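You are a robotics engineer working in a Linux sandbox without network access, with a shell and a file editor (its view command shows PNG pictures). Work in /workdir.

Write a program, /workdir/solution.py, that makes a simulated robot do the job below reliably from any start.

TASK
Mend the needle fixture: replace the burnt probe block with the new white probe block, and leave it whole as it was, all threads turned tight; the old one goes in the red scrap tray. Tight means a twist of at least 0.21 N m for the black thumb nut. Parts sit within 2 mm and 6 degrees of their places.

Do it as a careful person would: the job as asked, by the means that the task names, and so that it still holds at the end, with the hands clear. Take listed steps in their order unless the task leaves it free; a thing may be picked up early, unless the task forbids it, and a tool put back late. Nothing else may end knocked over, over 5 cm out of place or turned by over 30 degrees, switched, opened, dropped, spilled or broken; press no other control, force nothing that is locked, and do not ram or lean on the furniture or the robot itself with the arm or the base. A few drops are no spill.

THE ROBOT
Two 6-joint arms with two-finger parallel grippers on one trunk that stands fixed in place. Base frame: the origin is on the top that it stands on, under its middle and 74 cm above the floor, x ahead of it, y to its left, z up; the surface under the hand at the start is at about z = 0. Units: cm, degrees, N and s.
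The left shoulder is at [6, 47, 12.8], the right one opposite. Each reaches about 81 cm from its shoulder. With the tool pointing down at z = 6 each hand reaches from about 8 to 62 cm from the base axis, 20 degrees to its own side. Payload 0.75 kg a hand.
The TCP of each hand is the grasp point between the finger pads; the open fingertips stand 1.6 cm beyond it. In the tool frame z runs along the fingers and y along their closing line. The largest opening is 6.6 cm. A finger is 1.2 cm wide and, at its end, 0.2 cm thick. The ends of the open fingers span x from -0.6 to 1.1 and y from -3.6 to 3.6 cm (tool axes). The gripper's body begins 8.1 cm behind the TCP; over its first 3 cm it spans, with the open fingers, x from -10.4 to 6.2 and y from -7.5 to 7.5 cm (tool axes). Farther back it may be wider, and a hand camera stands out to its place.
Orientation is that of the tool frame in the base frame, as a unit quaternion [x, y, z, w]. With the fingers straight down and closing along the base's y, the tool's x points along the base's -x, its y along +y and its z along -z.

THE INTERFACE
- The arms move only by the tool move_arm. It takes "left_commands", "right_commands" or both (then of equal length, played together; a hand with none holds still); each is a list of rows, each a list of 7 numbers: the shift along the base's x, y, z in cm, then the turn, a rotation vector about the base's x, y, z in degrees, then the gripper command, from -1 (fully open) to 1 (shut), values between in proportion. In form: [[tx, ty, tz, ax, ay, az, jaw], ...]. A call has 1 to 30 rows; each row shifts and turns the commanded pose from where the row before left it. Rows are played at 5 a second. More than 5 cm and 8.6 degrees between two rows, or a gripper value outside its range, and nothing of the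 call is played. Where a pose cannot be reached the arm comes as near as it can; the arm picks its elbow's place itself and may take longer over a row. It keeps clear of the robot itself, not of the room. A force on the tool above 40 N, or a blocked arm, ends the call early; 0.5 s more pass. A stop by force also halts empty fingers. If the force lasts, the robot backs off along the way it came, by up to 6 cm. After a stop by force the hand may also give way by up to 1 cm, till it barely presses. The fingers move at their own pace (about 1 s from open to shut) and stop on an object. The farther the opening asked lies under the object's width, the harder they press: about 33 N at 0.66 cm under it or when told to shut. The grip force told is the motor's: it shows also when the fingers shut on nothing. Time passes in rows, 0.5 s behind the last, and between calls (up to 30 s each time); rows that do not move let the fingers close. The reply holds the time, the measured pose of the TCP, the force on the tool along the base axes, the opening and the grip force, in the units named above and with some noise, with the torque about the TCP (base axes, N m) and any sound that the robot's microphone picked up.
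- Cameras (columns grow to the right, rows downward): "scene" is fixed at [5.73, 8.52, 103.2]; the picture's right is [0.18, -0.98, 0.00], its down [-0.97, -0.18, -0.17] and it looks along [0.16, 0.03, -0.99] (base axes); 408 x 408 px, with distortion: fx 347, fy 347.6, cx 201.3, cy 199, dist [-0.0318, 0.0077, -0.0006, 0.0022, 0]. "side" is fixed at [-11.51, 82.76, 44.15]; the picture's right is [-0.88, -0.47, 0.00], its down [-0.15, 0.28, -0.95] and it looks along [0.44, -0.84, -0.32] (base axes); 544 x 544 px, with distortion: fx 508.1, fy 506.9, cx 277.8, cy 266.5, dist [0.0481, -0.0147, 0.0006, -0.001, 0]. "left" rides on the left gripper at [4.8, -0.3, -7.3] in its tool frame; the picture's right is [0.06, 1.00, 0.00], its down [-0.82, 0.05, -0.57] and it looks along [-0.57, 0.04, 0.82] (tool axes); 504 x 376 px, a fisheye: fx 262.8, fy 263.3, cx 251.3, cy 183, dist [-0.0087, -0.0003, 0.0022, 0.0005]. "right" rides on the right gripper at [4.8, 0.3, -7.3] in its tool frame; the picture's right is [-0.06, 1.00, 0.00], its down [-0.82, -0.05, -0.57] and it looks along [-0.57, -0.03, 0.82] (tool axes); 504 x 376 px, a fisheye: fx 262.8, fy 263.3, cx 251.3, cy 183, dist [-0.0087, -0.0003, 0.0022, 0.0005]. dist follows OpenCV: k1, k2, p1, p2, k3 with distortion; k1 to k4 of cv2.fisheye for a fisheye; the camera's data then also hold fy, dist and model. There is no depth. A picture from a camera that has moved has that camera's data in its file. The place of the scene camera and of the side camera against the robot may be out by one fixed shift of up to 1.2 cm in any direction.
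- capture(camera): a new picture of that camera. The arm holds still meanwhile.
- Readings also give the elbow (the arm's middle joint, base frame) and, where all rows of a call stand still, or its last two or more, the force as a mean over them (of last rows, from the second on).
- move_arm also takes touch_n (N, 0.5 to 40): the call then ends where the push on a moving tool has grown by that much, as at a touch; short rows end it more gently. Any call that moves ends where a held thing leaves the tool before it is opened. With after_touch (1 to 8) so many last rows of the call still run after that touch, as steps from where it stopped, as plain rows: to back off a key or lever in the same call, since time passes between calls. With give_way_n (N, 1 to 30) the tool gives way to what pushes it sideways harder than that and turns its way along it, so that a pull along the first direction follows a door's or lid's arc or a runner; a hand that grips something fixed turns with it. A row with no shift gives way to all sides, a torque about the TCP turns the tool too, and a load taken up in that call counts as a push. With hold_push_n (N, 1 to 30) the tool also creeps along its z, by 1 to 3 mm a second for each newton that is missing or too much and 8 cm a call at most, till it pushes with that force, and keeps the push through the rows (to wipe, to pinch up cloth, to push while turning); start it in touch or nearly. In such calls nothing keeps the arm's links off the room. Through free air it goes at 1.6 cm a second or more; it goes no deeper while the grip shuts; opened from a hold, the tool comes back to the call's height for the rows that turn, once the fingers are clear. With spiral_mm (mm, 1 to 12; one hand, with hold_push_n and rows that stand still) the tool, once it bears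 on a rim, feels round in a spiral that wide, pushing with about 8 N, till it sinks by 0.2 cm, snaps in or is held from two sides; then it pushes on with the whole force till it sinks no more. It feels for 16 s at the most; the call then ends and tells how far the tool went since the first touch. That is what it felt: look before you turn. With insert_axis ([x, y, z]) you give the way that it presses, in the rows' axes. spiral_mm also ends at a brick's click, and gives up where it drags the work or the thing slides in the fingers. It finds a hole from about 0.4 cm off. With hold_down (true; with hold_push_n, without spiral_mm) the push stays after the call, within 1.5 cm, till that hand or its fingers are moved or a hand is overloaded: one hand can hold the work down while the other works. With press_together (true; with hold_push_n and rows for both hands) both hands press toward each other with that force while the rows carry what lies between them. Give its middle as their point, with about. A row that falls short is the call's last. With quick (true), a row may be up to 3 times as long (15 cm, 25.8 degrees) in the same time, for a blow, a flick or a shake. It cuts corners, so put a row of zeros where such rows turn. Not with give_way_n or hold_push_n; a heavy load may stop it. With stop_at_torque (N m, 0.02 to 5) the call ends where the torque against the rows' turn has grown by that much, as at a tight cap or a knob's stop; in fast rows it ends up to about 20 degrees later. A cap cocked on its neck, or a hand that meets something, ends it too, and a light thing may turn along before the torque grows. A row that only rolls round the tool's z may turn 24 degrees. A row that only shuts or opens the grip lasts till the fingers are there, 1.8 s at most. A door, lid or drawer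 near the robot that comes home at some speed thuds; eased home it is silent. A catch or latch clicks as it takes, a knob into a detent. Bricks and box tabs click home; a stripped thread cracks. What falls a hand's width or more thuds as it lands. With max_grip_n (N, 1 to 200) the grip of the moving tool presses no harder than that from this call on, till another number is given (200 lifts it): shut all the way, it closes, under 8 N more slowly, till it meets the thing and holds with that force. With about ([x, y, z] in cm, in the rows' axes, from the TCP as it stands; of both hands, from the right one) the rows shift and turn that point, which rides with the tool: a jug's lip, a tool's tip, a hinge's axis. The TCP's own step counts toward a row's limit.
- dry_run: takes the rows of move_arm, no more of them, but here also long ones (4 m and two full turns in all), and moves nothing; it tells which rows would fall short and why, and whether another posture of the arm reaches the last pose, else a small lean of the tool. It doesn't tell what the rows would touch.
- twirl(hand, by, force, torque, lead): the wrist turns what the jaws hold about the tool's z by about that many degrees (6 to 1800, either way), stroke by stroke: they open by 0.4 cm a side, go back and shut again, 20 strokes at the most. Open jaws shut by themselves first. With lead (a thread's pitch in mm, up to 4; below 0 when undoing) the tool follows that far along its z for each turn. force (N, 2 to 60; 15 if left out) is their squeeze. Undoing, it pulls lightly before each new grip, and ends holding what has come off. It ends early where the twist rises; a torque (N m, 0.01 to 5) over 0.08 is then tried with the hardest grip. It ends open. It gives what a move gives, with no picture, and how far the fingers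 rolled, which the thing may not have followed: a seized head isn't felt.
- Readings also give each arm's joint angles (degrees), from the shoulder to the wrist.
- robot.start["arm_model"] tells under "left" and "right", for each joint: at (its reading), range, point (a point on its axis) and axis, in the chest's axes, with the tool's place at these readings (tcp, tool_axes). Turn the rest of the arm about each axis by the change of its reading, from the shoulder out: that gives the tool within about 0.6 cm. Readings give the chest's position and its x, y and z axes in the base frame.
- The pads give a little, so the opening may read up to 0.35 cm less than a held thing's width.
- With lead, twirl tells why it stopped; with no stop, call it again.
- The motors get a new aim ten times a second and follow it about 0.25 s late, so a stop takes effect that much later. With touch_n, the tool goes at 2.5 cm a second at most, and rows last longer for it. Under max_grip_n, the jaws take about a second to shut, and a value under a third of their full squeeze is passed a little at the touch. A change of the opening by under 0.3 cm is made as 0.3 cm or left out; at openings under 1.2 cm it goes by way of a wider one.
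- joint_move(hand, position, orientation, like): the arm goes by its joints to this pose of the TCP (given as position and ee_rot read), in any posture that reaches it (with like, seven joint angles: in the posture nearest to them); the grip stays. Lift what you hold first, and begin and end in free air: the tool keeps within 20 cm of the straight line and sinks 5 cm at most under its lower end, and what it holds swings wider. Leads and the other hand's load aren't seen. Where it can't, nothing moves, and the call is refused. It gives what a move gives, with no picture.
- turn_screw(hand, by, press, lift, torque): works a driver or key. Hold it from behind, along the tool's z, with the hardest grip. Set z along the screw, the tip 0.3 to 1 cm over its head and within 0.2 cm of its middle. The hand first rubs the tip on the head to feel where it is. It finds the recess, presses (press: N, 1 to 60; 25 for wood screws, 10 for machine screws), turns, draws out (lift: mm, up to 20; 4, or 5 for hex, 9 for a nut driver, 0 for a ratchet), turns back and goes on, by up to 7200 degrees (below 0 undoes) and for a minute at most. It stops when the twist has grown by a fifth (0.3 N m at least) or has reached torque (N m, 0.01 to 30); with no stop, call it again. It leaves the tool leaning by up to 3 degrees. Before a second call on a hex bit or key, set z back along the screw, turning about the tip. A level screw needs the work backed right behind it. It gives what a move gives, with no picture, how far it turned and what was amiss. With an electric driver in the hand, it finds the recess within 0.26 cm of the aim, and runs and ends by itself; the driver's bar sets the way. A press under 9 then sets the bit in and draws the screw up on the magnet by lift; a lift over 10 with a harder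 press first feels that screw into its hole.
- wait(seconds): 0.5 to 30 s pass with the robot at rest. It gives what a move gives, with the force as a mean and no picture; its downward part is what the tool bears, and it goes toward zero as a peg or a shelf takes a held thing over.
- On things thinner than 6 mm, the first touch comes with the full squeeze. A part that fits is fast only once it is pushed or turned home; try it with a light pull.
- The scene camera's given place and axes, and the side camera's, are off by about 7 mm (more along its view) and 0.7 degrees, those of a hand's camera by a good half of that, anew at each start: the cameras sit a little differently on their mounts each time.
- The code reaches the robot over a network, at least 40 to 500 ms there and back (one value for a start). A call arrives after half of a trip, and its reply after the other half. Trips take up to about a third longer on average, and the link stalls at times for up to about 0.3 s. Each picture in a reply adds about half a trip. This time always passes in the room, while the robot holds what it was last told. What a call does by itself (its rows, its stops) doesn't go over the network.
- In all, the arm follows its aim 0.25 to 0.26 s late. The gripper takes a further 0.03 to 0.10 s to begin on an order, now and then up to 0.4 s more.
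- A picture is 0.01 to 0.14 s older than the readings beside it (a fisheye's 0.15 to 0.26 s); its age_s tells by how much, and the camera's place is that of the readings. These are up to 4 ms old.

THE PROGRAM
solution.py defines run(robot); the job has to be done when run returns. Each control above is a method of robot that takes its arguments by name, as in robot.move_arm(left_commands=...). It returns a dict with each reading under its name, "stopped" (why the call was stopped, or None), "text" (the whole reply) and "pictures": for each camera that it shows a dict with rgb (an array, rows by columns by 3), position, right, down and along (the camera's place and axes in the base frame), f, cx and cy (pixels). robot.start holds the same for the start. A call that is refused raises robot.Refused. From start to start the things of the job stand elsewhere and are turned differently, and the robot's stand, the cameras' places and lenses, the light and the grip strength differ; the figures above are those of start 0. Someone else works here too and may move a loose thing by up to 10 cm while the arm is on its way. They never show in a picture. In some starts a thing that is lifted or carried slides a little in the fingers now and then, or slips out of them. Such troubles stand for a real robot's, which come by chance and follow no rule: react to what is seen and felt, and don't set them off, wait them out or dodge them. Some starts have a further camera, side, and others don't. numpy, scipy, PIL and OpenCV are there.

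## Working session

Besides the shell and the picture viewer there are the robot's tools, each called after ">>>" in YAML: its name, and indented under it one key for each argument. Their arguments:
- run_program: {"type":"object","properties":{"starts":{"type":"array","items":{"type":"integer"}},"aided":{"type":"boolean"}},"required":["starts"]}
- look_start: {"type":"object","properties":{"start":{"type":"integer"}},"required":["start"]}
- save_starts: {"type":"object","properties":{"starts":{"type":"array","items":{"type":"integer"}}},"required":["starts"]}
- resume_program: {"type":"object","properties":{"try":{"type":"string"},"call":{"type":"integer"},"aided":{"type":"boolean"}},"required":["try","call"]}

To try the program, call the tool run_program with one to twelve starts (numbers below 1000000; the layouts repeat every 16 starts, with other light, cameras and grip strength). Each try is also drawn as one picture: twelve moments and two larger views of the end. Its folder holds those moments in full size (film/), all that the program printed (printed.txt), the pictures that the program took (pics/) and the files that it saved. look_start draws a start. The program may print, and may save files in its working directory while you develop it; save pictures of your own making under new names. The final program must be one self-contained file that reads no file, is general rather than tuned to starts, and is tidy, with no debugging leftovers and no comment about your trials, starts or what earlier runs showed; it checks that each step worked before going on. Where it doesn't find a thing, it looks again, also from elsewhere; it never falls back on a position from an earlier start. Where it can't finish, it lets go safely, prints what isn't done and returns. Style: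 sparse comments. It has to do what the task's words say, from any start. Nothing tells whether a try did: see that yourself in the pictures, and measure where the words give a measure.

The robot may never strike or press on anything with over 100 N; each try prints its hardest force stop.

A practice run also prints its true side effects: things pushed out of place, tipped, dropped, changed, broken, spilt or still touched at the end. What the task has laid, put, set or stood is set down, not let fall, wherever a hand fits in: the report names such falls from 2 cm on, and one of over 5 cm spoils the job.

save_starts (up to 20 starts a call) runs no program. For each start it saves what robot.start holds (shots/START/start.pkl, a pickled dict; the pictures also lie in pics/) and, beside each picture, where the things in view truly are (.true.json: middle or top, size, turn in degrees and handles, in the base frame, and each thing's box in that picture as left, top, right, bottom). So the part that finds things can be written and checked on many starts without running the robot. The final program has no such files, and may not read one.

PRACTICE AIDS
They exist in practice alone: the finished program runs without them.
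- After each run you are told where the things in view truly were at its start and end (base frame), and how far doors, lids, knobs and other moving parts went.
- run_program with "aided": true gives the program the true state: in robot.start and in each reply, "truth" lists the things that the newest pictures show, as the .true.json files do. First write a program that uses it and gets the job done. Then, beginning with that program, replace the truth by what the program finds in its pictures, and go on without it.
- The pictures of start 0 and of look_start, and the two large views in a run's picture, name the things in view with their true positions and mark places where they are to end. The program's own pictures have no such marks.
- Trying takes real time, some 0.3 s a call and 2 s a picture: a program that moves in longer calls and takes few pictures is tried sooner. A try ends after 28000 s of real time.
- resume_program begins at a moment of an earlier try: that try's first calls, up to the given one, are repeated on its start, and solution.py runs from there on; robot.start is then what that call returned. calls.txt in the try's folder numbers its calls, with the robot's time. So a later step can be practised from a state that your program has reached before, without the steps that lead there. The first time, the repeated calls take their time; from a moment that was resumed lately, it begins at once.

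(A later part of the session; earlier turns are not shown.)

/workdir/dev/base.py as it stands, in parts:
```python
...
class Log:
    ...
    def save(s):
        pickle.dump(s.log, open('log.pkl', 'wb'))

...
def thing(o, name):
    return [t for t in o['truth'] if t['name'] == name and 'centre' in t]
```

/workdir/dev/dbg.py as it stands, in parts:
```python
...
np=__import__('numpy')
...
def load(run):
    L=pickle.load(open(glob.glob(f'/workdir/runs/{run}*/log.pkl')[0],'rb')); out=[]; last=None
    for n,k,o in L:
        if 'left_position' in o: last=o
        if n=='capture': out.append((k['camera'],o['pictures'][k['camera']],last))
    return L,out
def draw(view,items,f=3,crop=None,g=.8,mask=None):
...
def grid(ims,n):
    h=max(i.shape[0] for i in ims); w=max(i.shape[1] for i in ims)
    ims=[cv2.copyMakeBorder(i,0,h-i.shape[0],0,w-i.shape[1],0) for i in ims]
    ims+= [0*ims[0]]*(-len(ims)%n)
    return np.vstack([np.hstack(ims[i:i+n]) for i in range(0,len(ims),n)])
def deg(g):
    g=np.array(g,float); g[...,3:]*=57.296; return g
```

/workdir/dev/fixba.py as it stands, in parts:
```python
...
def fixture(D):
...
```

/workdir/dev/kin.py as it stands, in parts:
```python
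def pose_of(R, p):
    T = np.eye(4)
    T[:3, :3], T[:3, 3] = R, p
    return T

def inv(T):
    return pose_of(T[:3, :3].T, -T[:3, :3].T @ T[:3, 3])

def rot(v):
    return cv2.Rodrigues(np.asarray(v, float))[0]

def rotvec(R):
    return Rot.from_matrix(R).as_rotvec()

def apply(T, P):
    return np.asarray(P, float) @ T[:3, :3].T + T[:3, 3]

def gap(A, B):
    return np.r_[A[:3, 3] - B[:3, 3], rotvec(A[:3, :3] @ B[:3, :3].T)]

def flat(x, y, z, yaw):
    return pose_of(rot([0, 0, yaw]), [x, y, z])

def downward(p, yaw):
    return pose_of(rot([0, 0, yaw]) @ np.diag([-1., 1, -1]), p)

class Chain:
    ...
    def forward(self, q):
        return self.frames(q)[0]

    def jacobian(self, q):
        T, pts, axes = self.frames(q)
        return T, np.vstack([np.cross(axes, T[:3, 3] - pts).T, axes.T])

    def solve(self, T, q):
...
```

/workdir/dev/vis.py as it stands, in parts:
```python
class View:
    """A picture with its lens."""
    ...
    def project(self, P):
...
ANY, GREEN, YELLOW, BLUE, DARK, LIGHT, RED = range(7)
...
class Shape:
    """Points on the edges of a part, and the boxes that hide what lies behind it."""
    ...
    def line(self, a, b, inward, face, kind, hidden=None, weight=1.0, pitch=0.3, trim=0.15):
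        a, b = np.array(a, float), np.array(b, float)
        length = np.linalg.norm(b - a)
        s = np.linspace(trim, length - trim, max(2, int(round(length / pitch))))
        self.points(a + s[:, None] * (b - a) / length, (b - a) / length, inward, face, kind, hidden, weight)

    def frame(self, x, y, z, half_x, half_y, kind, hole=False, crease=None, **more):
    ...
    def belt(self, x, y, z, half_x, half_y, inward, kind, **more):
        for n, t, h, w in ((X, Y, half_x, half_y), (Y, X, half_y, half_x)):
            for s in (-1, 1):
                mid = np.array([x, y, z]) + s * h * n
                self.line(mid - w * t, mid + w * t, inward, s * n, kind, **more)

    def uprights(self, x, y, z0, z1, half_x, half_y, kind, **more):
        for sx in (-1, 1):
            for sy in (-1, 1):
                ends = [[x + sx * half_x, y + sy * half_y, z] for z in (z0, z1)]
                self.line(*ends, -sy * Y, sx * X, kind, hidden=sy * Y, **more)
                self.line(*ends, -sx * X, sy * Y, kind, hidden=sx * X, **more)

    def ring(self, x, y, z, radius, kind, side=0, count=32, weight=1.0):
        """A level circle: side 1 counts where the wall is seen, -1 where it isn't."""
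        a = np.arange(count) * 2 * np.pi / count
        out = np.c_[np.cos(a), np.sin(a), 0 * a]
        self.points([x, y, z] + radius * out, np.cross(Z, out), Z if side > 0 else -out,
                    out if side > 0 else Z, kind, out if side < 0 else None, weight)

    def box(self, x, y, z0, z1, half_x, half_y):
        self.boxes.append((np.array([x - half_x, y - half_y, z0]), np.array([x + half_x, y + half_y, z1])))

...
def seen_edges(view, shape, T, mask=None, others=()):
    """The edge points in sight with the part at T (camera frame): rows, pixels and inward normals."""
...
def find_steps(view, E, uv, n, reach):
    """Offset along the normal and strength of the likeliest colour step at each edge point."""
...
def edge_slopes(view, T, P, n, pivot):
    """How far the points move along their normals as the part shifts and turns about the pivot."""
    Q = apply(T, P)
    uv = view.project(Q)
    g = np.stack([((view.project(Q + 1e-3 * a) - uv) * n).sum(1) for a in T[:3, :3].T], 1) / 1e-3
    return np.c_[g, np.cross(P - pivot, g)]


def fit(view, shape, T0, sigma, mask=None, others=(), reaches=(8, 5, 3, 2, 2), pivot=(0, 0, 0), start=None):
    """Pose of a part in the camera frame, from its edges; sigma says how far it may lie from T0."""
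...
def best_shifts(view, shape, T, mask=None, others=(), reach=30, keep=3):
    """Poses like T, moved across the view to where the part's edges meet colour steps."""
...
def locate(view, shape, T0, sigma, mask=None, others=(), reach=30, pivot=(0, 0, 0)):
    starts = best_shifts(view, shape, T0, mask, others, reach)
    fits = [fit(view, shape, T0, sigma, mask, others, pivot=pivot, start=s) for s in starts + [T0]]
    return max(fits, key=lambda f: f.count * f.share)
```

View /workdir/tmp/a.png

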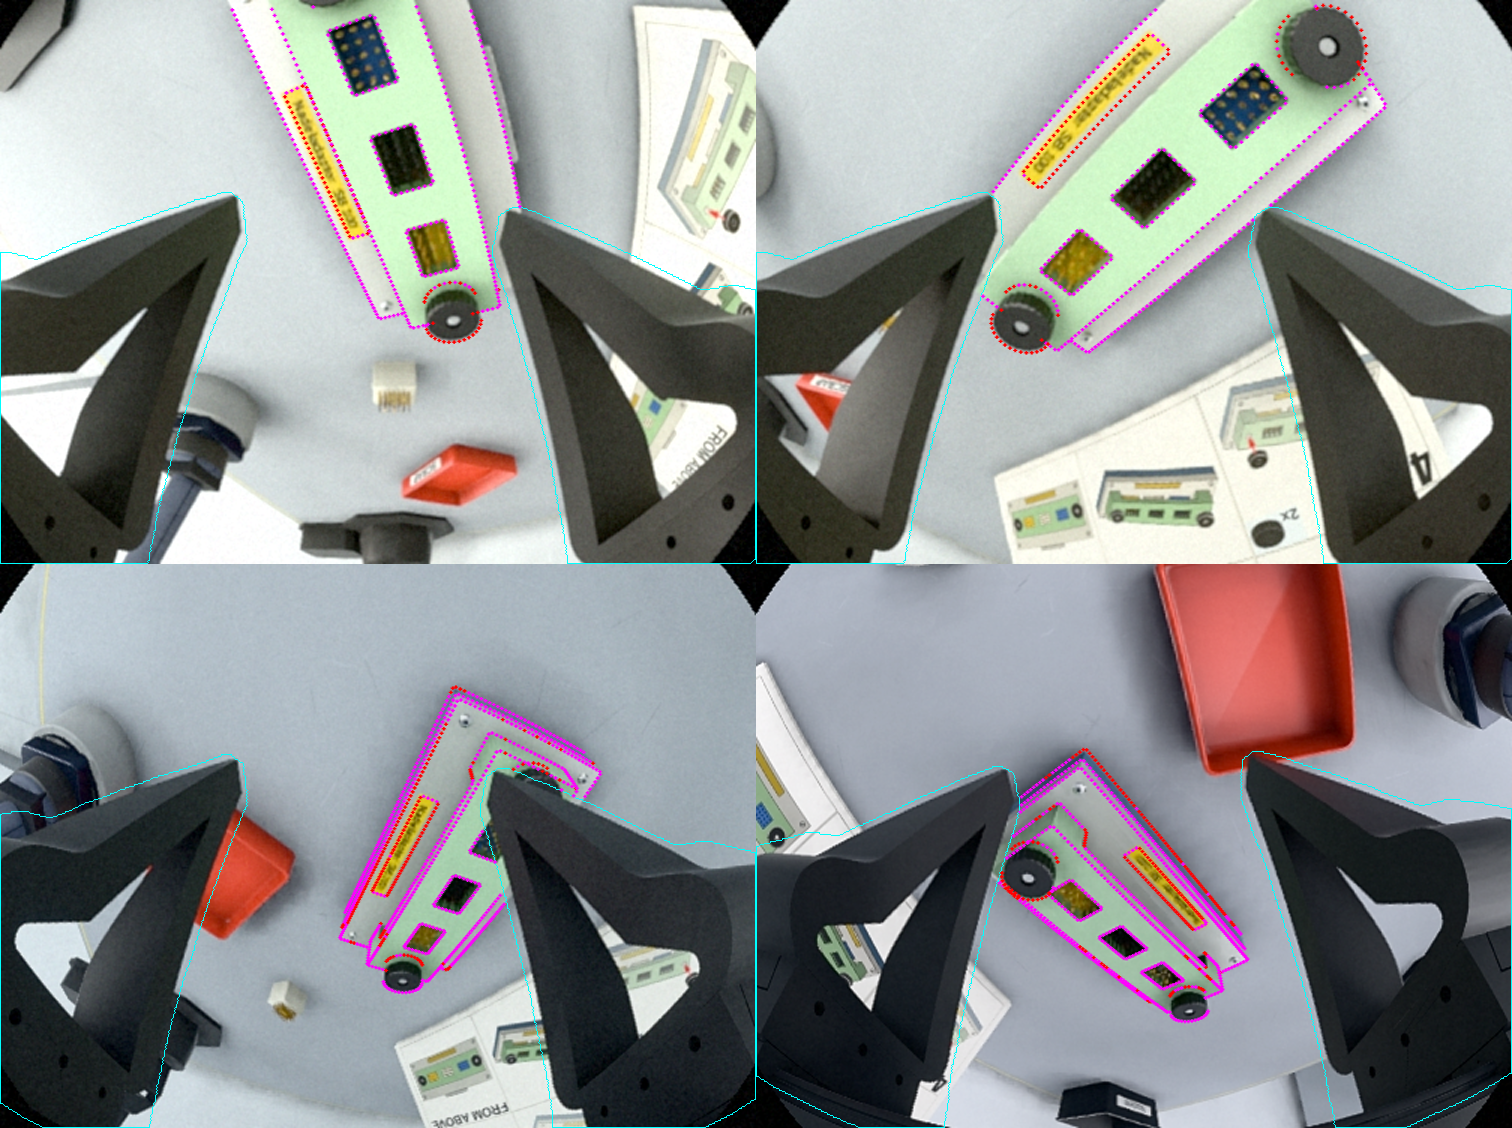

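```bash
cd /workdir; cat >> dev/dbg.py <<'EOF'
class Fixed(Shape):
    def __init__(s,sh):
        t=sh.table(); s.t=np.c_[t[:,:17],np.arange(len(t))]; s.boxes=sh.boxes
    def table(s): return s.t
def refine_dims(make,D,free,obs,sig,iters=4,reach=(5,3,2,2,2,2)):
    """obs: dicts with v,m,f (Fit), optional others"""
    D=dict(D)
    for it in range(iters):
        base=Fixed(make(D)); dP=[(make({**D,k:D[k]+1e-4}).table()[:,:3]-base.t[:,:3])/1e-4 for k in free]
        H=np.eye(len(free))*1e-1; b=np.zeros(len(free)); res=[]
        for o in obs:
            oth=o.get('others',())
            o['f']=fit(o['v'],base,o['f'].pose,sig,o['m'],oth,reaches=(3,2)); T=o['f'].pose
            E,uv,n=seen_edges(o['v'],base,T,o['m'],oth)
            if len(E)<8: continue
            off,st=find_steps(o['v'],E,uv,n,reach[it]); i=E[:,17].astype(int)
            w=E[:,16]*np.clip((st-2)/6,0,1)/(1+(off/(reach[it]*.35))**2)**2
            J=edge_slopes(o['v'],T,E[:,:3],n,np.zeros(3)); JD=np.stack([(J[:,:3]*d[i]).sum(1) for d in dP],1)
            A=J.T@(w[:,None]*J)+np.diag(1/np.square(sig)); B=JD.T@(w[:,None]*J); Ai=np.linalg.inv(A)
            H+=JD.T@(w[:,None]*JD)-B@Ai@B.T; b+=JD.T@(w*off)-B@Ai@(J.T@(w*off)); res+=list(off[st>3])
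        d=np.linalg.solve(H,b)
        for k,x in zip(free,d): D[k]+=x
        print(it,round(np.median(np.abs(res)),3),{k:round(float(D[k]),3) for k in free})
    return D
EOF
cat > dev/t.py <<'EOF'
__name__='x'
exec(open('/workdir/dev/fixba.py').read())
import __main__; __main__.View=View; __main__.Fit=Fit
obs=pickle.load(open('/workdir/tmp/obs.pkl','rb'))
obs=[o for o in obs if o['o']['tag']=='view']
D.update(ly0=-4.55,ly1=-3.5,nz=7.0,fx=7.5)
D=refine_dims(fixture,D,[k for k in D if k not in('bx','pz','hr')],obs,[2,2,2,.08,.08,.08],5)
o=obs[1]; o2=obs[40]
cv2.imwrite('/workdir/tmp/a.png',grid([draw(o['v'],[(fixture(D),o['f'].pose,o['m'])],3,crop=(130,0,380,260)) for o in (obs[24],obs[60])],2))
EOF
python3 dev/t.py
```

```text
Traceback (most recent call last):
  File "/workdir/dev/t.py", line 7, in <module>
    D=refine_dims(fixture,D,[k for k in D if k not in('bx','pz','hr')],obs,[2,2,2,.08,.08,.08],5)
  File "<string>", line 42, in refine_dims
ValueError: operands could not be broadcast together with shapes (1548,3) (1550,3) 
```

View /workdir/tmp/a.png

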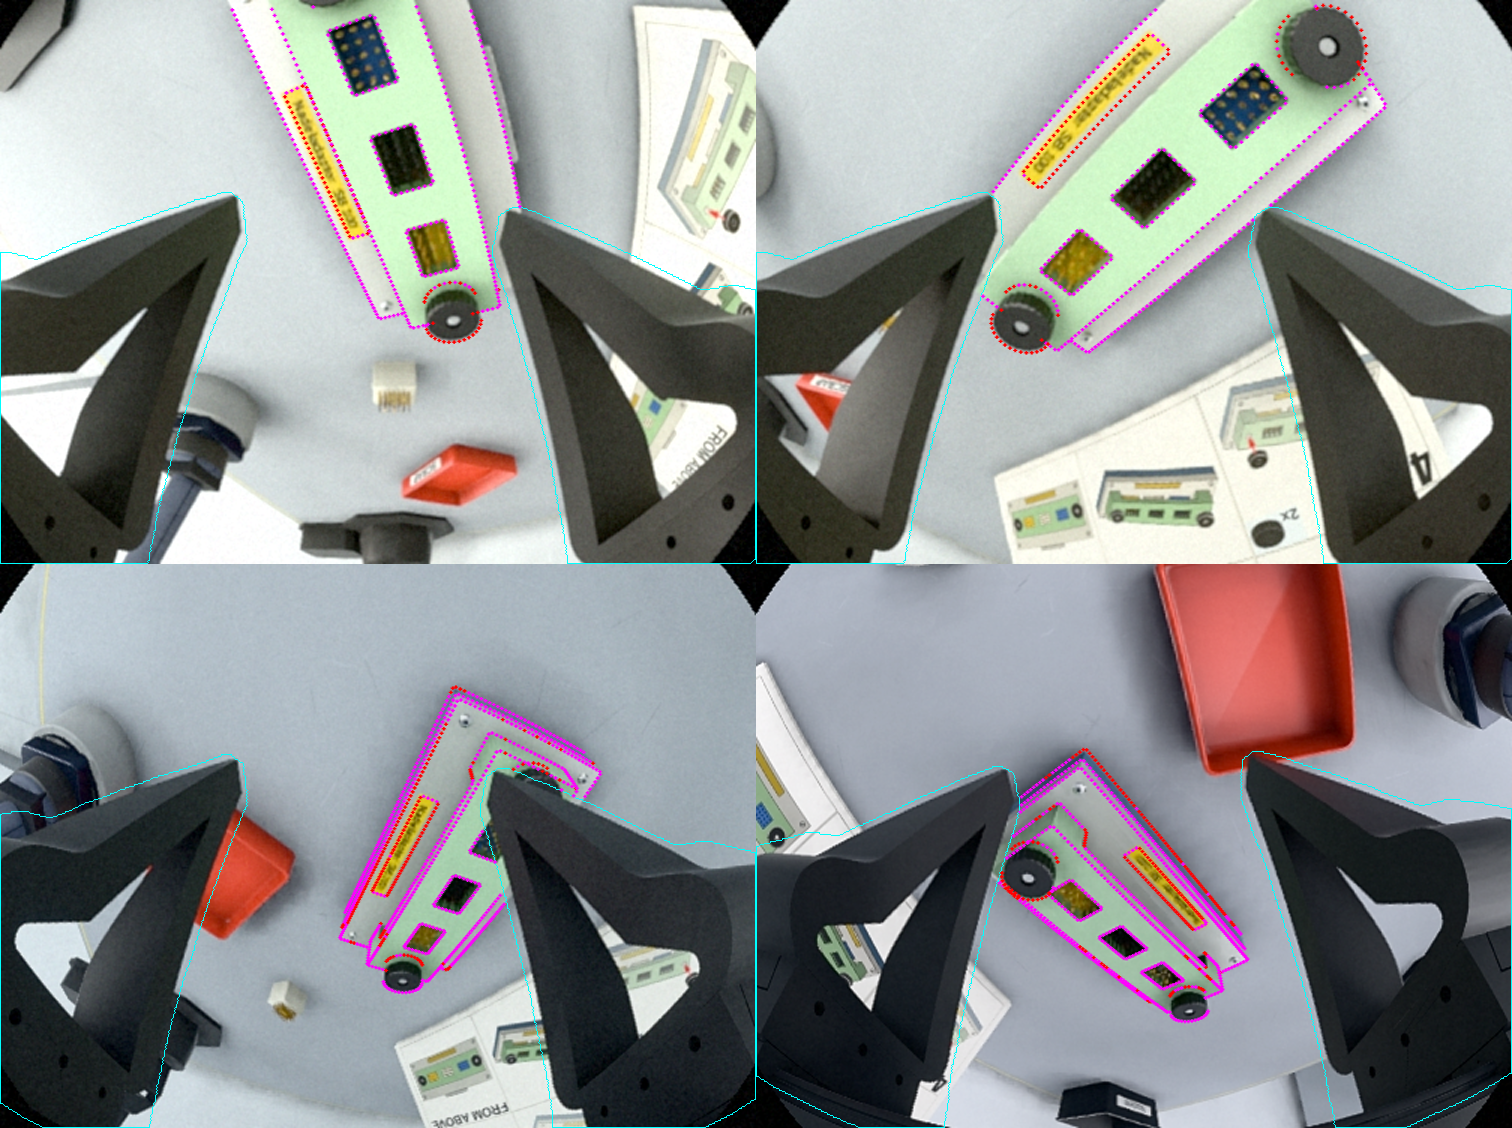

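```bash
cd /workdir; sed -i 's/    D=dict(D)$/    D={k:v+(1e-3*np.sin(i*7.7+1) if k in free else 0) for i,(k,v) in enumerate(D.items())}/; s/1e-4/1e-6/g' dev/dbg.py; python3 dev/t.py
```

```text
0 0.274 {'by': 5.213, 'bz': 2.976, 'mid': 1.783, 'px': 9.983, 'py': 2.697, 'wx': 1.511, 'wy': 0.963, 'wp': 4.991, 'lx0': -4.556, 'lx1': 4.563, 'ly0': -4.686, 'ly1': -3.631, 'nr': 1.445, 'nz': 7.09, 'nx': 8.786, 'fx': 7.589, 'uz': 4.71}
1 0.176 {'by': 5.212, 'bz': 2.987, 'mid': 1.791, 'px': 9.98, 'py': 2.696, 'wx': 1.512, 'wy': 0.962, 'wp': 4.991, 'lx0': -4.561, 'lx1': 4.567, 'ly0': -4.71, 'ly1': -3.649, 'nr': 1.442, 'nz': 7.1, 'nx': 8.779, 'fx': 7.592, 'uz': 4.698}
2 0.156 {'by': 5.21, 'bz': 2.994, 'mid': 1.796, 'px': 9.98, 'py': 2.696, 'wx': 1.513, 'wy': 0.963, 'wp': 4.992, 'lx0': -4.562, 'lx1': 4.569, 'ly0': -4.716, 'ly1': -3.652, 'nr': 1.444, 'nz': 7.101, 'nx': 8.778, 'fx': 7.592, 'uz': 4.694}
3 0.153 {'by': 5.209, 'bz': 2.996, 'mid': 1.796, 'px': 9.981, 'py': 2.696, 'wx': 1.513, 'wy': 0.963, 'wp': 4.992, 'lx0': -4.563, 'lx1': 4.57, 'ly0': -4.718, 'ly1': -3.654, 'nr': 1.445, 'nz': 7.101, 'nx': 8.779, 'fx': 7.592, 'uz': 4.692}
4 0.152 {'by': 5.209, 'bz': 2.997, 'mid': 1.796, 'px': 9.981, 'py': 2.697, 'wx': 1.513, 'wy': 0.963, 'wp': 4.993, 'lx0': -4.563, 'lx1': 4.57, 'ly0': -4.719, 'ly1': -3.654, 'nr': 1.445, 'nz': 7.101, 'nx': 8.779, 'fx': 7.592, 'uz': 4.692}
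```

```bash
cd /workdir; cat > dev/t.py <<'EOF'
__name__='x'
exec(open('/workdir/dev/fixba.py').read())
import __main__; __main__.View=View; __main__.Fit=Fit
obs=pickle.load(open('/workdir/tmp/obs.pkl','rb'))
D.update(wx=1.51,wy=.96,lx0=-4.57,lx1=4.57,ly0=-4.71,ly1=-3.65,nr=1.45,nz=7.1,fx=7.6)
sh=Fixed(fixture(D))
for s in (0,2,5,13):
  L,_=load(f'003_start{s}')
  for h in ('left','right'):
    c=Chain(L[0][2],h); A=[];b=[];tags=[];ex=[]
    for o in obs:
        if (o['s'],o['h'])!=(s,h): continue
        f=fit(o['v'],sh,o['f'].pose,[2,2,2,.08,.08,.08],o['m'],reaches=(3,2,2))
        q=c.solve(o['rd'],np.radians(o['o'][h+'_joint angles'])[c.keep]); T,J=c.jacobian(q)
        true=o['F']@inv(f.pose)@o['Tc']
        dq=np.degrees(c.solve(true,q)-q); qc=c.solve(o['o']['cmd'],q)
        if s in(0,2) and h=='left' or s==5 and h=='right': print(s,h,o['o']['tag'],f.count,round(f.share,2),'dq',dq,'q',np.round(np.degrees(q)),'cmd-q',np.degrees(qc-q), deg(f.spread)[[0,3]])
        if o['o']['tag']=='view': A.append(J); b.append(gap(true,o['rd']))
    W=np.array([1,1,1,15,15,15])
    A=np.array(A);b=np.array(b); x=np.linalg.lstsq((A*W[:,None]).reshape(-1,6),(b*W).ravel(),rcond=None)[0]
    print(s,h,'offsets',np.degrees(x),'res',deg(b-A@x).std(0),'raw',deg(b).std(0))
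EOF
python3 dev/t.py
```

```text
0 left view 256 0.97 dq [-1.74 -0.11 -0.07  3.06  0.96 -3.23] q [ 62.  -6. 111.   1.  76. -69.] cmd-q [ 0.28  0.49 -0.68 -0.72 -0.59 -0.05] [0.03 0.21]
0 left view 341 1.0 dq [-1.77  0.12 -0.32  3.06  1.06 -3.16] q [ 54.  -9. 115.   1.  75. -67.] cmd-q [ 0.49 -1.03  0.4  -0.8  -0.86  1.1 ] [0.02 0.17]
0 left view 423 0.97 dq [-1.57 -0.14 -0.04  3.03  0.75 -2.96] q [ 49.  -3. 108.   1.  76. -64.] cmd-q [ 0.51  0.2  -0.25 -0.7  -0.45  1.2 ] [0.02 0.14]
0 left view 190 0.91 dq [-1.53 -0.   -0.21  3.07  0.82 -2.92] q [45. 10. 97. -0. 73.  2.] cmd-q [-0.2   0.89 -1.51  0.01  0.45  0.28] [0.04 0.21]
0 left view 284 0.95 dq [-1.58 -0.19  0.04  3.1   0.73 -2.94] q [58. 10. 93.  0. 79. -5.] cmd-q [ 0.36 -0.78 -1.64 -0.09  0.81  0.02] [0.02 0.16]
0 left view 577 0.86 dq [-1.95 -0.14 -0.15  2.95  0.86 -3.32] q [ 55. -13. 113.  -0.  81.  41.] cmd-q [-0.44 -0.64 -0.06  0.49  0.16 -0.19] [0.02 0.16]
0 left view 279 0.96 dq [-1.53  0.08 -0.33  3.03  0.89 -2.95] q [ 45.   7. 100.  -0.  73.  10.] cmd-q [-0.15  0.56 -1.12  0.48  0.27 -0.33] [0.02 0.16]
0 left view 421 0.95 dq [-1.92  0.11 -0.3   3.09  0.77 -3.34] q [ 43.  -8. 111.  -0.  78.  32.] cmd-q [-0.37 -0.84 -0.2   0.47  0.37  0.08] [0.01 0.17]
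0 left view 328 0.95 dq [-1.81 -0.02 -0.1   3.04  0.87 -3.23] q [ 60. -10. 114.   1.  76. -48.] cmd-q [ 0.76 -0.01  0.08 -0.7  -0.56  0.38] [0.03 0.18]
0 left tri 408 0.94 dq [-1.74 -0.13 -0.17  2.9   0.64 -3.13] q [ 51.  -1. 109.   1.  74.   2.] cmd-q [ 0.09  1.13 -0.08  0.2  -0.14 -0.05] [0.01 0.14]
0 left tri 504 0.91 dq [-1.74 -0.16 -0.26  2.92  0.68 -3.29] q [ 52.  -0. 110.   3.  76.   3.] cmd-q [ 0.2   1.23 -0.3   0.27  0.11 -0.13] [0.01 0.13]
0 left tri 424 0.92 dq [-1.72  0.05 -0.19  3.15  0.9  -3.13] q [ 51.  -0. 110.   2.  75.   2.] cmd-q [-0.09  0.46 -1.23 -0.03 -0.26 -0.44] [0.01 0.13]
0 left tri 398 0.95 dq [-1.66  0.03 -0.14  3.13  0.94 -3.06] q [ 51.  -0. 109.   0.  73.   1.] cmd-q [-0.25 -0.3  -1.2  -0.01 -0.12 -0.55] [0.01 0.13]
0 left tri 417 0.97 dq [-1.67 -0.04 -0.05  3.15  0.79 -3.08] q [ 50.  -1. 108.  -1.  72.  -1.] cmd-q [-0.13 -0.64 -1.06 -0.47 -0.34 -0.24] [0.01 0.13]
0 left tri 348 0.94 dq [-1.75 -0.02 -0.1   3.3   0.81 -3.18] q [ 50.  -1. 107.  -3.  70.  -3.] cmd-q [-0.16 -0.73 -1.22 -0.14 -0.15 -0.38] [0.02 0.14]
0 left tri 380 0.98 dq [-1.72  0.04 -0.32  3.    0.52 -3.31] q [ 50.  -1. 108.  -2.  71.  -2.] cmd-q [ 0.37  0.09 -0.64  0.17  0.37  0.09] [0.02 0.14]
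0 left tri 431 0.96 dq [-1.66 -0.03 -0.3   2.77  0.78 -3.02] q [ 51.  -1. 108.  -0.  73.  -0.] cmd-q [0.2  0.69 0.03 0.01 0.25 0.27] [0.01 0.13]
0 left tri 409 0.95 dq [-1.73  0.02 -0.34  2.95  0.88 -3.09] q [ 51.  -1. 109.   1.  74.   1.] cmd-q [0.27 0.87 0.01 0.37 0.17 0.28] [0.01 0.14]
0 left tri 476 0.91 dq [-1.78 -0.09 -0.29  2.95  0.82 -3.14] q [ 51.   0. 110.   3.  76.   3.] cmd-q [ 0.3   0.78 -0.03  0.44  0.05  0.08] [0.01 0.13]
0 left offsets [-1.64 -0.08 -0.17  3.02  0.78 -3.07] res [0.08 0.07 0.02 0.08 0.08 0.04] raw [0.06 0.06 0.02 0.33 0.21 0.11]
0 right offsets [ 0.92  1.56 -1.71 -2.61  1.49 -0.75] res [0.09 0.02 0.05 0.04 0.15 0.06] raw [0.1  0.02 0.04 0.1  0.14 0.22]
2 left view 582 0.95 dq [-1.46 -1.05  0.92  4.77 -1.19 -0.94] q [ 55.  15.  81.   1.  84. -15.] cmd-q [ 0.7   0.14  0.56 -1.12 -1.16  0.36] [0.02 0.16]
2 left view 454 0.91 dq [-1.32 -1.13  0.78  4.61 -1.14 -0.84] q [72. 14. 84.  0. 83. 40.] cmd-q [ 0.15 -1.19  0.22 -0.2  -0.16  0.25] [0.03 0.3 ]
2 left view 630 0.92 dq [-1.37 -1.27  1.11  4.64 -1.24 -0.83] q [65. 21. 72.  0. 87. 47.] cmd-q [-0.22  1.18 -1.05 -0.05  0.22  0.2 ] [0.02 0.17]
2 left view 466 0.87 dq [-1.27 -1.4   1.54  4.5  -1.59 -0.81] q [62. 30. 64.  0. 86. 54.] cmd-q [-0.36  0.85 -0.93 -0.04  0.24 -0.15] [0.01 0.16]
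2 left view 681 0.84 dq [-1.37 -0.98  0.5   4.66 -0.82 -0.89] q [ 61.   3.  98.   1.  80. -13.] cmd-q [ 0.26 -1.29  1.14 -1.16 -1.22  0.08] [0.02 0.2 ]
2 left view 665 0.85 dq [-1.37 -1.07  0.81  4.66 -1.09 -0.86] q [61. 14. 85.  1. 81. 11.] cmd-q [-0.06  0.73 -0.32 -0.81 -0.41  0.4 ] [0.01 0.15]
2 left view 548 0.93 dq [-1.32 -1.61  1.6   4.52 -1.76 -1.  ] q [73. 18. 75. -0. 87. 64.] cmd-q [ 0.23  0.94 -0.57  0.17 -0.02  0.44] [0.03 0.19]
2 left view 640 0.89 dq [-1.34 -1.14  0.88  4.6  -1.12 -0.8 ] q [65. 18. 77.  0. 85. 32.] cmd-q [ 0.05  1.08 -0.33 -0.43 -0.09 -0.11] [0.01 0.17]
2 left view 490 0.9 dq [-1.31 -1.4   1.51  4.59 -1.47 -0.7 ] q [60. 28. 59.  1. 93. 21.] cmd-q [-0.07  0.92 -0.92 -0.54  0.51 -0.47] [0.01 0.17]
2 left tri 414 0.95 dq [-1.31 -1.29  1.32  4.59 -1.51 -0.79] q [60. 30. 65.  2. 88.  1.] cmd-q [ 0.43  0.83  0.27 -0.9  -0.48  0.32] [0.01 0.15]
2 left tri 432 0.92 dq [-1.33 -1.35  1.27  4.36 -1.61 -1.14] q [60. 30. 66.  4. 90.  3.] cmd-q [ 0.41  0.94  0.22 -0.81 -0.28  0.09] [0.01 0.15]
2 left tri 417 0.95 dq [-1.26 -1.29  1.46  4.72 -1.41 -0.66] q [60. 30. 65.  2. 89.  2.] cmd-q [-0.02  0.07 -0.16 -0.84 -1.01 -0.16] [0.01 0.14]
2 left tri 403 0.95 dq [-1.32 -1.29  1.42  4.82 -1.25 -0.76] q [60. 30. 64.  1. 88.  0.] cmd-q [-0.1  -0.7   0.21 -0.99 -1.12 -0.33] [0.01 0.14]
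2 left tri 407 0.97 dq [-1.27 -1.33  1.56  4.78 -1.4  -0.63] q [59. 30. 63. -1. 86. -2.] cmd-q [ 0.   -1.41 -0.2  -0.99 -0.99  0.15] [0.02 0.14]
2 left tri 354 0.95 dq [-1.37 -1.33  1.47  4.75 -1.43 -0.72] q [59. 30. 62. -2. 84. -3.] cmd-q [-0.05 -1.64 -0.62 -1.2  -0.9  -0.09] [0.02 0.15]
2 left tri 375 0.96 dq [-1.4  -1.33  1.43  4.62 -1.65 -0.83] q [59. 30. 63. -1. 85. -2.] cmd-q [ 0.36 -0.77 -0.09 -0.81 -0.05  0.54] [0.02 0.14]
2 left tri 439 0.97 dq [-1.32 -1.25  1.03  4.43 -1.36 -0.81] q [59. 30. 64.  1. 86. -0.] cmd-q [ 0.26 -0.01 -0.24 -0.75  0.2   0.27] [0.01 0.14]
2 left tri 409 0.95 dq [-1.38 -1.2   1.2   4.58 -1.44 -0.84] q [60. 30. 65.  2. 88.  1.] cmd-q [ 0.24  0.77 -0.31 -0.57  0.19  0.33] [0.01 0.14]
2 left tri 447 0.91 dq [-1.41 -1.13  0.87  4.63 -1.32 -1.19] q [60. 30. 67.  4. 89.  3.] cmd-q [ 0.44  1.29 -0.98 -0.74  0.51  0.27] [0.01 0.14]
2 left offsets [-1.33 -1.15  0.81  4.58 -1.11 -0.79] res [0.04 0.06 0.07 0.11 0.1  0.08] raw [0.06 0.1  0.03 0.26 0.25 0.31]
2 right offsets [-0.45  0.3  -0.38  0.44  0.92 -2.11] res [0.04 0.05 0.03 0.1  0.06 0.04] raw [0.05 0.02 0.02 0.13 0.09 0.05]
5 left offsets [-1.42  0.01 -0.39  1.5   1.86 -4.78] res [0.1  0.12 0.08 0.17 0.23 0.11] raw [0.04 0.09 0.08 0.28 0.27 0.08]
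5 right view 522 0.79 dq [ 0.36  0.55 -0.86 -1.34  0.17 -1.23] q [71. 25. 68.  1. 87. 24.] cmd-q [ 0.33  0.49 -1.37 -0.48  0.96  0.31] [0.02 0.23]
5 right view 545 0.84 dq [ 1.03 -0.14  0.53 -2.1  -0.89 -0.29] q [ 52.  23.  76.   1.  83. -37.] cmd-q [ 0.11 -1.75  0.83 -1.04 -1.32  0.28] [0.02 0.16]
5 right view 350 0.9 dq [ 1.12  0.27 -0.01 -2.57 -0.51 -0.25] q [67. 23. 79. -0. 79. 60.] cmd-q [ 0.14 -0.2  -0.86  0.22  0.36  0.3 ] [0.02 0.34]
5 right view 491 0.88 dq [ 1.04  0.19  0.28 -2.5  -0.89 -0.54] q [72. 24. 65. -0. 91. 66.] cmd-q [-0.    0.76 -0.99  0.2   0.4   0.12] [0.02 0.38]
5 right view 418 0.86 dq [ 0.76  0.01  0.26 -1.8  -0.67 -0.7 ] q [53. 24. 76.  1. 80. -4.] cmd-q [ 0.4   0.57 -0.1  -0.87 -0.36  0.5 ] [0.02 0.19]
5 right view 326 0.95 dq [ 0.63  0.19 -0.05 -1.62 -0.48 -0.77] q [ 66.  32.  55.   1.  94. -63.] cmd-q [ 0.44 -0.6   0.97 -0.91 -1.7   0.2 ] [0.03 0.24]
5 right view 404 0.89 dq [ 0.83  0.05  0.2  -1.87 -0.68 -0.63] q [53. 21. 83.  1. 79. -5.] cmd-q [ 0.3  -1.39 -0.09 -0.89 -0.59  1.17] [0.02 0.18]
5 right view 586 0.88 dq [ 0.87  0.08  0.28 -1.98 -0.82 -0.65] q [58. 15. 88.  1. 78. -7.] cmd-q [ 0.56 -1.36  0.07 -0.9  -0.31  0.75] [0.02 0.18]
5 right view 616 0.81 dq [ 0.94  0.28 -0.13 -2.05 -0.4  -0.43] q [61. 15. 87.  1. 80. -0.] cmd-q [ 0.32 -1.38 -0.48 -0.84 -0.14  0.75] [0.03 0.19]
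5 right offsets [ 0.83  0.15  0.06 -1.97 -0.58 -0.65] res [0.09 0.03 0.07 0.14 0.35 0.07] raw [0.07 0.04 0.07 0.2  0.36 0.2 ]
13 left offsets [ 0.39  0.5  -0.39 -1.97  0.42  4.98] res [0.06 0.03 0.05 0.09 0.14 0.04] raw [0.07 0.04 0.03 0.19 0.2  0.24]
13 right offsets [-0.26  1.82 -2.85 -2.5   4.71 -3.2 ] res [0.08 0.19 0.07 0.12 0.11 0.09] raw [0.18 0.09 0.04 0.12 0.34 0.18]
```

```bash
cd /workdir; cat > dev/parts.py <<'EOF'
FINGER = np.array([[0.598, -0.007, 1.662], [-0.305, -0.006, 1.614], [-0.162, 0.011, 1.510],
                   [-2.433, 0.643, -4.751], [0.879, 0.247, 1.585], [1.778, 2.191, -2.902]])
STUD_X, STUD_TOP = 8.8, 7.0
BASE_TOP, POCKET_FLOOR = 3.0, 1.8
PLATE_HEIGHT, NUT_HEIGHT, NUT_RADIUS = 2.6, 1.5, 1.45


def finger_shape(width):
    s = Shape()
    for k in (-1, 1):
        W = (FINGER + [0, width / 2, 0]) * [1, k, 1]
        s.line(W[0], W[1], k * Y, np.zeros(3), DARK, pitch=0.08, trim=0.12)
        s.line(W[2], W[3], k * Y, np.zeros(3), DARK, pitch=0.15)
        s.line(W[4], W[5], -X, np.zeros(3), DARK, pitch=0.12)
    return s


def finger_mask(view, T, width):
    mask = np.zeros(view.rgb.shape[:2], np.uint8)
    outline = np.vstack([FINGER[[0, 1, 3]], [[-3.3, 0.9, -7], [-1, 8, -7], [2.5, 9, -5], [2.3, 2.4, -3.4]], FINGER[[5, 4]]])
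    for k in (-1, 1):
        pts = (outline + [0, width / 2, 0]) * [1, k, 1]
        P = np.vstack([np.linspace(a, b, 12) for a, b in zip(pts, np.roll(pts, -1, 0))])
        cv2.fillPoly(mask, [np.round(view.project(apply(T, P))).astype(np.int32)], 1)
    return cv2.dilate(mask, np.ones((7, 7), np.uint8))


def add_plate(s, z):
    top, under = z + PLATE_HEIGHT, z + 1.7
    s.frame(0, 0, top, 10, 2.7, GREEN, crease=ANY)
    s.uprights(0, 0, z, top, 10, 2.7, GREEN)
    for x in (-5, 0, 5):
        s.frame(x, 0, top, 1.51, 0.96, LIGHT, hole=True)
    for k in (-1, 1):
        s.line([k * 10, -2.7, z], [k * 10, 2.7, z], Z, k * X, GREEN)
        s.line([-7.6, k * 2.7, under], [7.6, k * 2.7, under], Z, k * Y, GREEN)
        for j in (-1, 1):
            s.line([j * 7.6, k * 2.7, z], [j * 10, k * 2.7, z], Z, k * Y, GREEN)
        s.box(k * 8.8, 0, z, top, 1.2, 2.7)
    s.box(0, 0, under, top, 10, 2.7)
    return s


def add_nut(s, x, z):
    s.ring(x, 0, z + NUT_HEIGHT, NUT_RADIUS, DARK, -1)
    s.ring(x, 0, z, NUT_RADIUS, DARK, 1)
    s.box(x, 0, z, z + NUT_HEIGHT, 1.05, 1.05)
    return s


def fixture_shape(plate=True, nuts=()):
    s = Shape()
    s.frame(0, 0, BASE_TOP, 11, 5.2, ANY)
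    s.belt(0, 0, POCKET_FLOOR, 11, 5.2, -Z, BLUE)
    s.belt(0, 0, 0, 11, 5.2, Z, BLUE, weight=0.3)
    s.frame(0, -4.18, BASE_TOP, 4.57, 0.53, YELLOW)
    s.box(0, 0, 0, BASE_TOP, 11, 5.2)
    if plate:
        add_plate(s, BASE_TOP)
    for end in nuts:
        add_nut(s, end * STUD_X, BASE_TOP + PLATE_HEIGHT)
    return s
EOF
cat > dev/arm.py <<'EOF'
SLACK = np.radians([0.2, 1.1, 0.6, 0.25, 0.45, 0.3])
FINE = np.radians([0.03, 0.05, 0.08, 0.15, 0.2, 0.2])
OPENING = 6.6


def read_pose(reply, hand):
    return pose_of(Rot.from_quat(reply[hand + '_ee_rot']).as_matrix(), reply[hand + '_position'])


class Arm:
    def __init__(self, link, hand):
        self.link, self.hand = link, hand
        self.chain = Chain(link.start, hand)
        self.bias = np.zeros(6)
        self.aim = self.joints
        self.lead, self.way = np.zeros(6), np.zeros(6)
        self.jaw = -1.0
        self.mount = self.given_mount = inv(read_pose(link.start, hand)) @ View(link.start['pictures'][hand]).given
        self.cov = None

    @property
    def joints(self):
        seed = np.radians(self.link.last[self.hand + '_joint angles'])[self.chain.keep]
        return self.chain.solve(read_pose(self.link.last, self.hand), seed)

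    @property
    def pose(self):
        return self.chain.forward(self.joints + self.bias)

    @property
    def width(self):
        return self.link.last[self.hand + '_width']

    def play(self, rows, **options):
        return self.link.move_arm(**{self.hand + '_commands': [[*map(float, r), self.jaw] for r in rows]}, **options)

    def move(self, goal, step=2.5, rest=1, free=True, **options):
        q = self.joints
        here = self.chain.forward(q + self.bias)
        g = gap(goal, here)
        n = max(1, int(np.ceil(max(np.linalg.norm(g[:3]) / step, np.degrees(np.linalg.norm(g[3:])) / 6))))
        rows, aim, way = [], self.aim, self.way
        for k in range(1, n + 1):
            T = pose_of(rot(g[3:] * k / n) @ here[:3, :3], here[:3, 3] + g[:3] * k / n)
            nxt = self.chain.solve(T, q + self.bias) - self.bias
            way = np.where(np.abs(nxt - q) * n > FINE, np.sign(nxt - q), way)
            q = nxt
            new = q + self.lead + way * SLACK
            d = gap(self.chain.forward(new), self.chain.forward(aim))
            d[3:] = np.degrees(d[3:])
            m = int(max(np.linalg.norm(d[:3]) / 4.9, np.linalg.norm(d[3:]) / 8.5)) + 1
            rows += [d / m] * m
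            aim = new
        rows += [np.zeros(6)] * rest
        for i in range(0, len(rows), 30):
            reply = self.play(rows[i:i + 30], **options)
            if reply['stopped'] or 'out of reach' in reply['text']:
                print('STOP', self.hand, reply['stopped'], reply['text'][-400:])
                self.resync()
                return reply
        self.aim, self.way = aim, way
        if free:
            self.lead = aim - self.joints - way * SLACK
        return reply

    def resync(self):
        self.aim, self.way = self.joints + self.lead, np.zeros(6)

    def settle(self, goal, tol=0.08, tries=8, rise=0.2, lean=0.7):
        for k in range(tries):
            self.move(goal)
            e = gap(goal, self.pose)
            if np.hypot(*e[:2]) < tol and abs(e[2]) < rise and np.degrees(np.linalg.norm(e[3:])) < lean:
                break
        return k + 1

    def grip(self, width, **options):
        self.jaw = float(np.clip(1 - 2 * width / OPENING, -1, 1))
        return self.play([np.zeros(6)] * 2, **options)

    def view(self):
        return View(self.link.capture(camera=self.hand)['pictures'][self.hand])

    def calibrate(self, view):
        T0, shape = inv(self.given_mount), finger_shape(self.width)
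        sigma = np.r_[[0.35] * 3, [np.radians(0.25)] * 3]
        starts = [s for dz in (-0.5, 0, 0.5) for s in best_shifts(view, shape, T0 @ flat(0, 0, dz, 0), reach=24, keep=1)]
        f = max((fit(view, shape, T0, sigma, pivot=self.given_mount[:3, 3], start=s) for s in starts), key=lambda f: f.count)
        self.mount = inv(f.pose)
        return f

    def learn(self, seen, fixture):
        q = self.joints
        if self.cov is None:
            J = self.chain.jacobian(q)[1][:3]
            self.cov = np.diag(np.square(np.r_[np.zeros(6), 1.5, 1.5, np.radians(2)]))
            self.cov[:6, :6] = np.linalg.inv(np.diag(np.radians([1.5, 1.2, 1.5, 3, 3, 4]) ** -2.0) + J.T @ J / 0.6 ** 2)
            self.anchor = np.array([*fixture[:2, 3], yaw_of(fixture)])
        T, J = self.chain.jacobian(q + self.bias)
        measured = flat(*self.anchor[:2], 0, self.anchor[2]) @ inv(seen) @ inv(self.mount)
        arm = T[:3, 3] - [*self.anchor[:2], 0]
        H = np.c_[J, -np.r_[X, 0, 0, 0], -np.r_[Y, 0, 0, 0], -np.r_[np.cross(Z, arm), Z]]
        noise = np.diag(np.square(np.r_[[0.12] * 3, np.radians([0.3] * 3)]))
        K = self.cov @ H.T @ np.linalg.inv(H @ self.cov @ H.T + noise)
        e = gap(measured, T)
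        d = K @ e
        self.cov = self.cov - K @ H @ self.cov
        self.bias, self.anchor = self.bias + d[:6], self.anchor + d[6:]
        return e

    def look(self, shape, guess, sigma, reach=20, others=()):
        view = self.view()
        eye = self.pose @ self.mount
        mask = finger_mask(view, inv(self.mount), self.width)
        f = locate(view, shape, inv(eye) @ guess, sigma, mask, others, reach)
        return f


def yaw_of(T):
    return np.arctan2(T[1, 0], T[0, 0])
EOF
cat > dev/e3.py <<'EOF'
np.set_printoptions(precision=2, suppress=True, linewidth=200)
def dg(g):
    return np.r_[g[:3], np.degrees(g[3:])]
def see(a, shape, F, first=False):
    f = a.look(shape, F, [2, 2, 2, .08, .08, .08] if first else [.5, .5, .5, .02, .02, .02], 45 if first else 14)
    e = a.learn(f.pose, F)
    N = a.pose @ a.mount @ f.pose
    print('see', f.count, round(f.share, 2), 'innov', dg(e), 'F', N[:3, 3], np.degrees(rotvec(N[:3, :3])))
    return N
def say(tag, a, F):
    o = a.link.last; h = a.hand; P = inv(F) @ a.pose
    print(tag, o['time_s'], 'tcp', P[:3, 3], 'z', np.degrees(P[:2, 2]), 'F', o[h + '_contact_force'], o[h + '_ft_torque'], 'w', o[h + '_width'], o[h + '_gripper_force'], o['stopped'], [l for l in o['text'].split('\n') if not l.startswith(('left_', 'right_', 'chest', 'time_s', 'left joints', 'right joints'))])
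def run(robot):
    r = Log(robot)
    try:
        fx = thing(robot.start, 'green guide plate')[0]; F = flat(*fx['centre'][:2], 0, np.radians(fx['yaw']))
        L, R = Arm(r, 'left'), Arm(r, 'right')
        for a in (L, R):
            f = a.calibrate(View(robot.start['pictures'][a.hand])); print('cal', f.count, f.share)
        R.move(downward([27, -34, 18], np.radians(30)))
        a = L; sh = fixture_shape(True, (-1, 1))
        a.move(F @ downward([-7, 0, 16], 0)); F = see(a, sh, F, True)
        a.move(F @ downward([-8.8, 0, 12], 0)); F = see(a, sh, F)
        rng = np.random.default_rng(0)
        for k in range(14):
            goal = F @ downward([-8.8, 0, 11] + rng.normal(0, 1, 3) * (0.3 if k % 2 else 1) * [1, 1, .3], 0)
            es = []
            for i in range(6):
                a.move(goal); a.link.last['dbg'] = (a.aim, a.joints, a.way, a.chain.solve(goal, a.joints) - a.bias)
                e = dg(gap(goal, a.pose)); es.append('%.2f/%.2f/%.1f' % (np.hypot(*e[:2]), e[2], np.linalg.norm(e[3:])))
            print('settle', *es)
        a.grip(4.4)
        for z in (10, 8.6, 7.6):
            n = a.settle(F @ downward([-8.8, 0, z], 0), tries=4); F = see(a, sh, F); say(f'at {n}', a, F)
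        a.grip(0, max_grip_n=20); say('grip', a, F); a.view()
        for k in range(4):
            o = r.twirl(hand='left', by=-720 if False else 720 * SIGN, force=25, lead=-1.0); a.resync(); say('twirl', a, F); print([(t['centre'], t['yaw'], t['tilt']) for t in thing(o, 'black thumb nut')]); a.view()
            if 'holding' in o['text'] or 'come off' in o['text']: break
    finally:
        r.save()
SIGN = -1
EOF
(echo "import cv2"; cat dev/base.py dev/kin.py dev/vis.py dev/parts.py dev/arm.py dev/e3.py) > solution.py
```

```text
(no output)
```

>>> run_program:
  starts: [2]
  aided: true

```text
start 2: the program ran to its end; ended at 177 s after 112 calls; force stops 0; side effects: none; picture: runs/006_start2/film.png
truly, at the start (base frame, cm): needle fixture middle [31.6, 3.8, 3.5], turned -90.0 degrees; blue probe block middle [31.3, 8.8, 3.9], turned -90.0 degrees; white probe block middle [24.2, -23.4, 2.1], turned 140.0 degrees; yellow probe block middle [31.3, -1.2, 3.9], turned -90.0 degrees; green guide plate middle [31.3, 3.8, 4.3], turned -90.0 degrees; black thumb nut middle [31.3, 12.6, 6.4], turned -90.0 degrees; black thumb nut middle [31.3, -5.0, 6.4], turned -90.0 degrees; burnt probe block middle [31.3, 3.8, 3.9], turned -90.0 degrees; red scrap tray top [13.7, -6.3, 0.4], turned -112.0 degrees; fixture leaflet middle [55.7, -12.8, 13.3], turned -106.0 degrees; red scrap tray middle [13.7, -6.3, 1.4], turned -112.0 degrees
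truly, at the end (base frame, cm): needle fixture middle [31.8, 3.2, 3.5], turned -90.0 degrees; blue probe block middle [31.4, 8.2, 3.9], turned -90.0 degrees; white probe block middle [24.2, -23.4, 2.1], turned 140.0 degrees; yellow probe block middle [31.4, -1.8, 3.9], turned -90.0 degrees; green guide plate middle [31.4, 3.2, 4.3], turned -90.0 degrees; black thumb nut middle [31.5, 12.0, 6.4], turned 36.0 degrees; black thumb nut middle [31.5, -5.6, 6.4], turned -90.0 degrees; burnt probe block middle [31.4, 3.2, 3.9], turned -90.0 degrees; red scrap tray top [13.7, -6.3, 0.4], turned -112.0 degrees; red scrap tray middle [13.7, -6.3, 1.4], turned -112.0 degrees; fixture leaflet middle [55.7, -12.8, 13.3], turned -106.0 degrees; needle bin middle [63.5, 42.0, 3.0], turned -90.0 degrees
.28/0.15/1.1 0.14/-0.23/0.6 0.23/0.08/0.6 0.38/-0.10/0.6
settle 0.24/-0.00/0.4 0.14/0.02/0.3 0.06/0.07/0.3 0.19/-0.17/0.2 0.45/0.02/0.5 0.16/0.04/0.5
settle 0.05/0.08/0.5 0.26/-0.09/0.9 0.35/0.22/0.5 0.36/-0.01/0.4 0.25/-0.03/0.8 0.36/0.24/1.0
settle 0.33/-0.28/0.8 0.23/0.19/0.5 0.13/-0.11/0.6 0.15/-0.14/0.5 0.38/-0.04/0.7 0.31/0.14/0.8
settle 0.35/-0.05/0.3 0.16/0.02/0.3 0.12/0.05/0.5 0.28/0.03/0.7 0.57/-0.10/1.0 0.53/0.02/0.7
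settle 0.17/-0.02/0.6 0.03/0.06/0.6 0.12/-0.09/0.4 0.10/0.18/0.3 0.15/-0.49/0.7 0.23/0.37/0.4
settle 0.13/-0.08/0.6 0.05/0.12/0.2 0.33/-0.33/0.6 0.13/0.27/0.5 0.21/-0.37/0.5 0.10/0.16/0.4
see 579 0.94 innov [-0.05 -0.03 -0.02  0.08  0.12 -0.12] F [31.7   3.75  0.02] [  0.03  -0.1  -90.16]
at 4 100.2 tcp [-8.88 -0.01 10.16] z [-0.18 -0.38] F [-3.6, 4.1, -2.1] [-0.05, -0.09, 0.02] w 4.4 0.0 None []
see 552 0.93 innov [-0.03 -0.05 -0.01 -0.01  0.06 -0.03] F [31.68  3.78  0.01] [  0.05  -0.03 -90.24]
at 1 101.5 tcp [-8.76 -0.04  8.59] z [0.03 0.41] F [0.5, -0.9, 2.3] [0.09, 0.05, 0.02] w 4.4 0.0 None []
see 524 0.92 innov [-0.05 -0.05 -0.03 -0.06 -0.06  0.02] F [31.69  3.79  0.01] [  0.     0.08 -90.38]
at 4 105.8 tcp [-9.35 -0.11  7.31] z [-1.02 -0.4 ] F [0.5, -1.3, 0.9] [-0.05, -0.04, -0.01] w 4.4 0.0 None []
grip 107.8 tcp [-9.49 -0.02  7.26] z [-1.1  -0.32] F [2.9, -1.4, 4.1] [-0.1, -0.05, 0.03] w 2.64 18.6 None []
twirl 169.8 tcp [-10.79   0.81   6.68] z [-3.92 -0.87] F [-0.2, -1.3, 1.2] [0.13, 0.03, -0.03] w 0.0 25.2 the grip shut on nothing ['fingers rolled: -193.0', 'strokes: 5', 'stopped: the grip shut on nothing']
[([31.5, 12.0, 6.4], 36.0, 0), ([31.5, -5.6, 6.4], -90.0, 0)]
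twirl 172.0 tcp [-10.8    0.8    6.66] z [-3.92 -0.88] F [-0.1, -0.2, 0.2] [0.06, 0.03, -0.02] w 0.0 25.1 the jaws are shut, and hold nothing ['fingers rolled: 0.0', 'strokes: 0', 'stopped: the jaws are shut, and hold nothing']
[([31.5, 12.0, 6.4], 36.0, 0), ([31.5, -5.6, 6.4], -90.0, 0)]
twirl 174.3 tcp [-10.81   0.79   6.64] z [-3.92 -0.88] F [0.6, 0.3, -0.6] [0.08, 0.01, -0.01] w 0.0 25.0 the jaws are shut, and hold nothing ['fingers rolled: 0.0', 'strokes: 0', 'stopped: the jaws are shut, and hold nothing']
[([31.5, 12.0, 6.4], 36.0, 0), ([31.5, -5.6, 6.4], -90.0, 0)]
twirl 176.5 tcp [-10.81   0.79   6.61] z [-3.84 -0.96] F [-0.1, -0.5, 0.4] [0.07, -0.02, 0.0] w 0.0 25.4 the jaws are shut, and hold nothing ['fingers rolled: 0.0', 'strokes: 0', 'stopped: the jaws are shut, and hold nothing']
[([31.5, 12.0, 6.4], 36.0, 0), ([31.5, -5.6, 6.4], -90.0, 0)]
```

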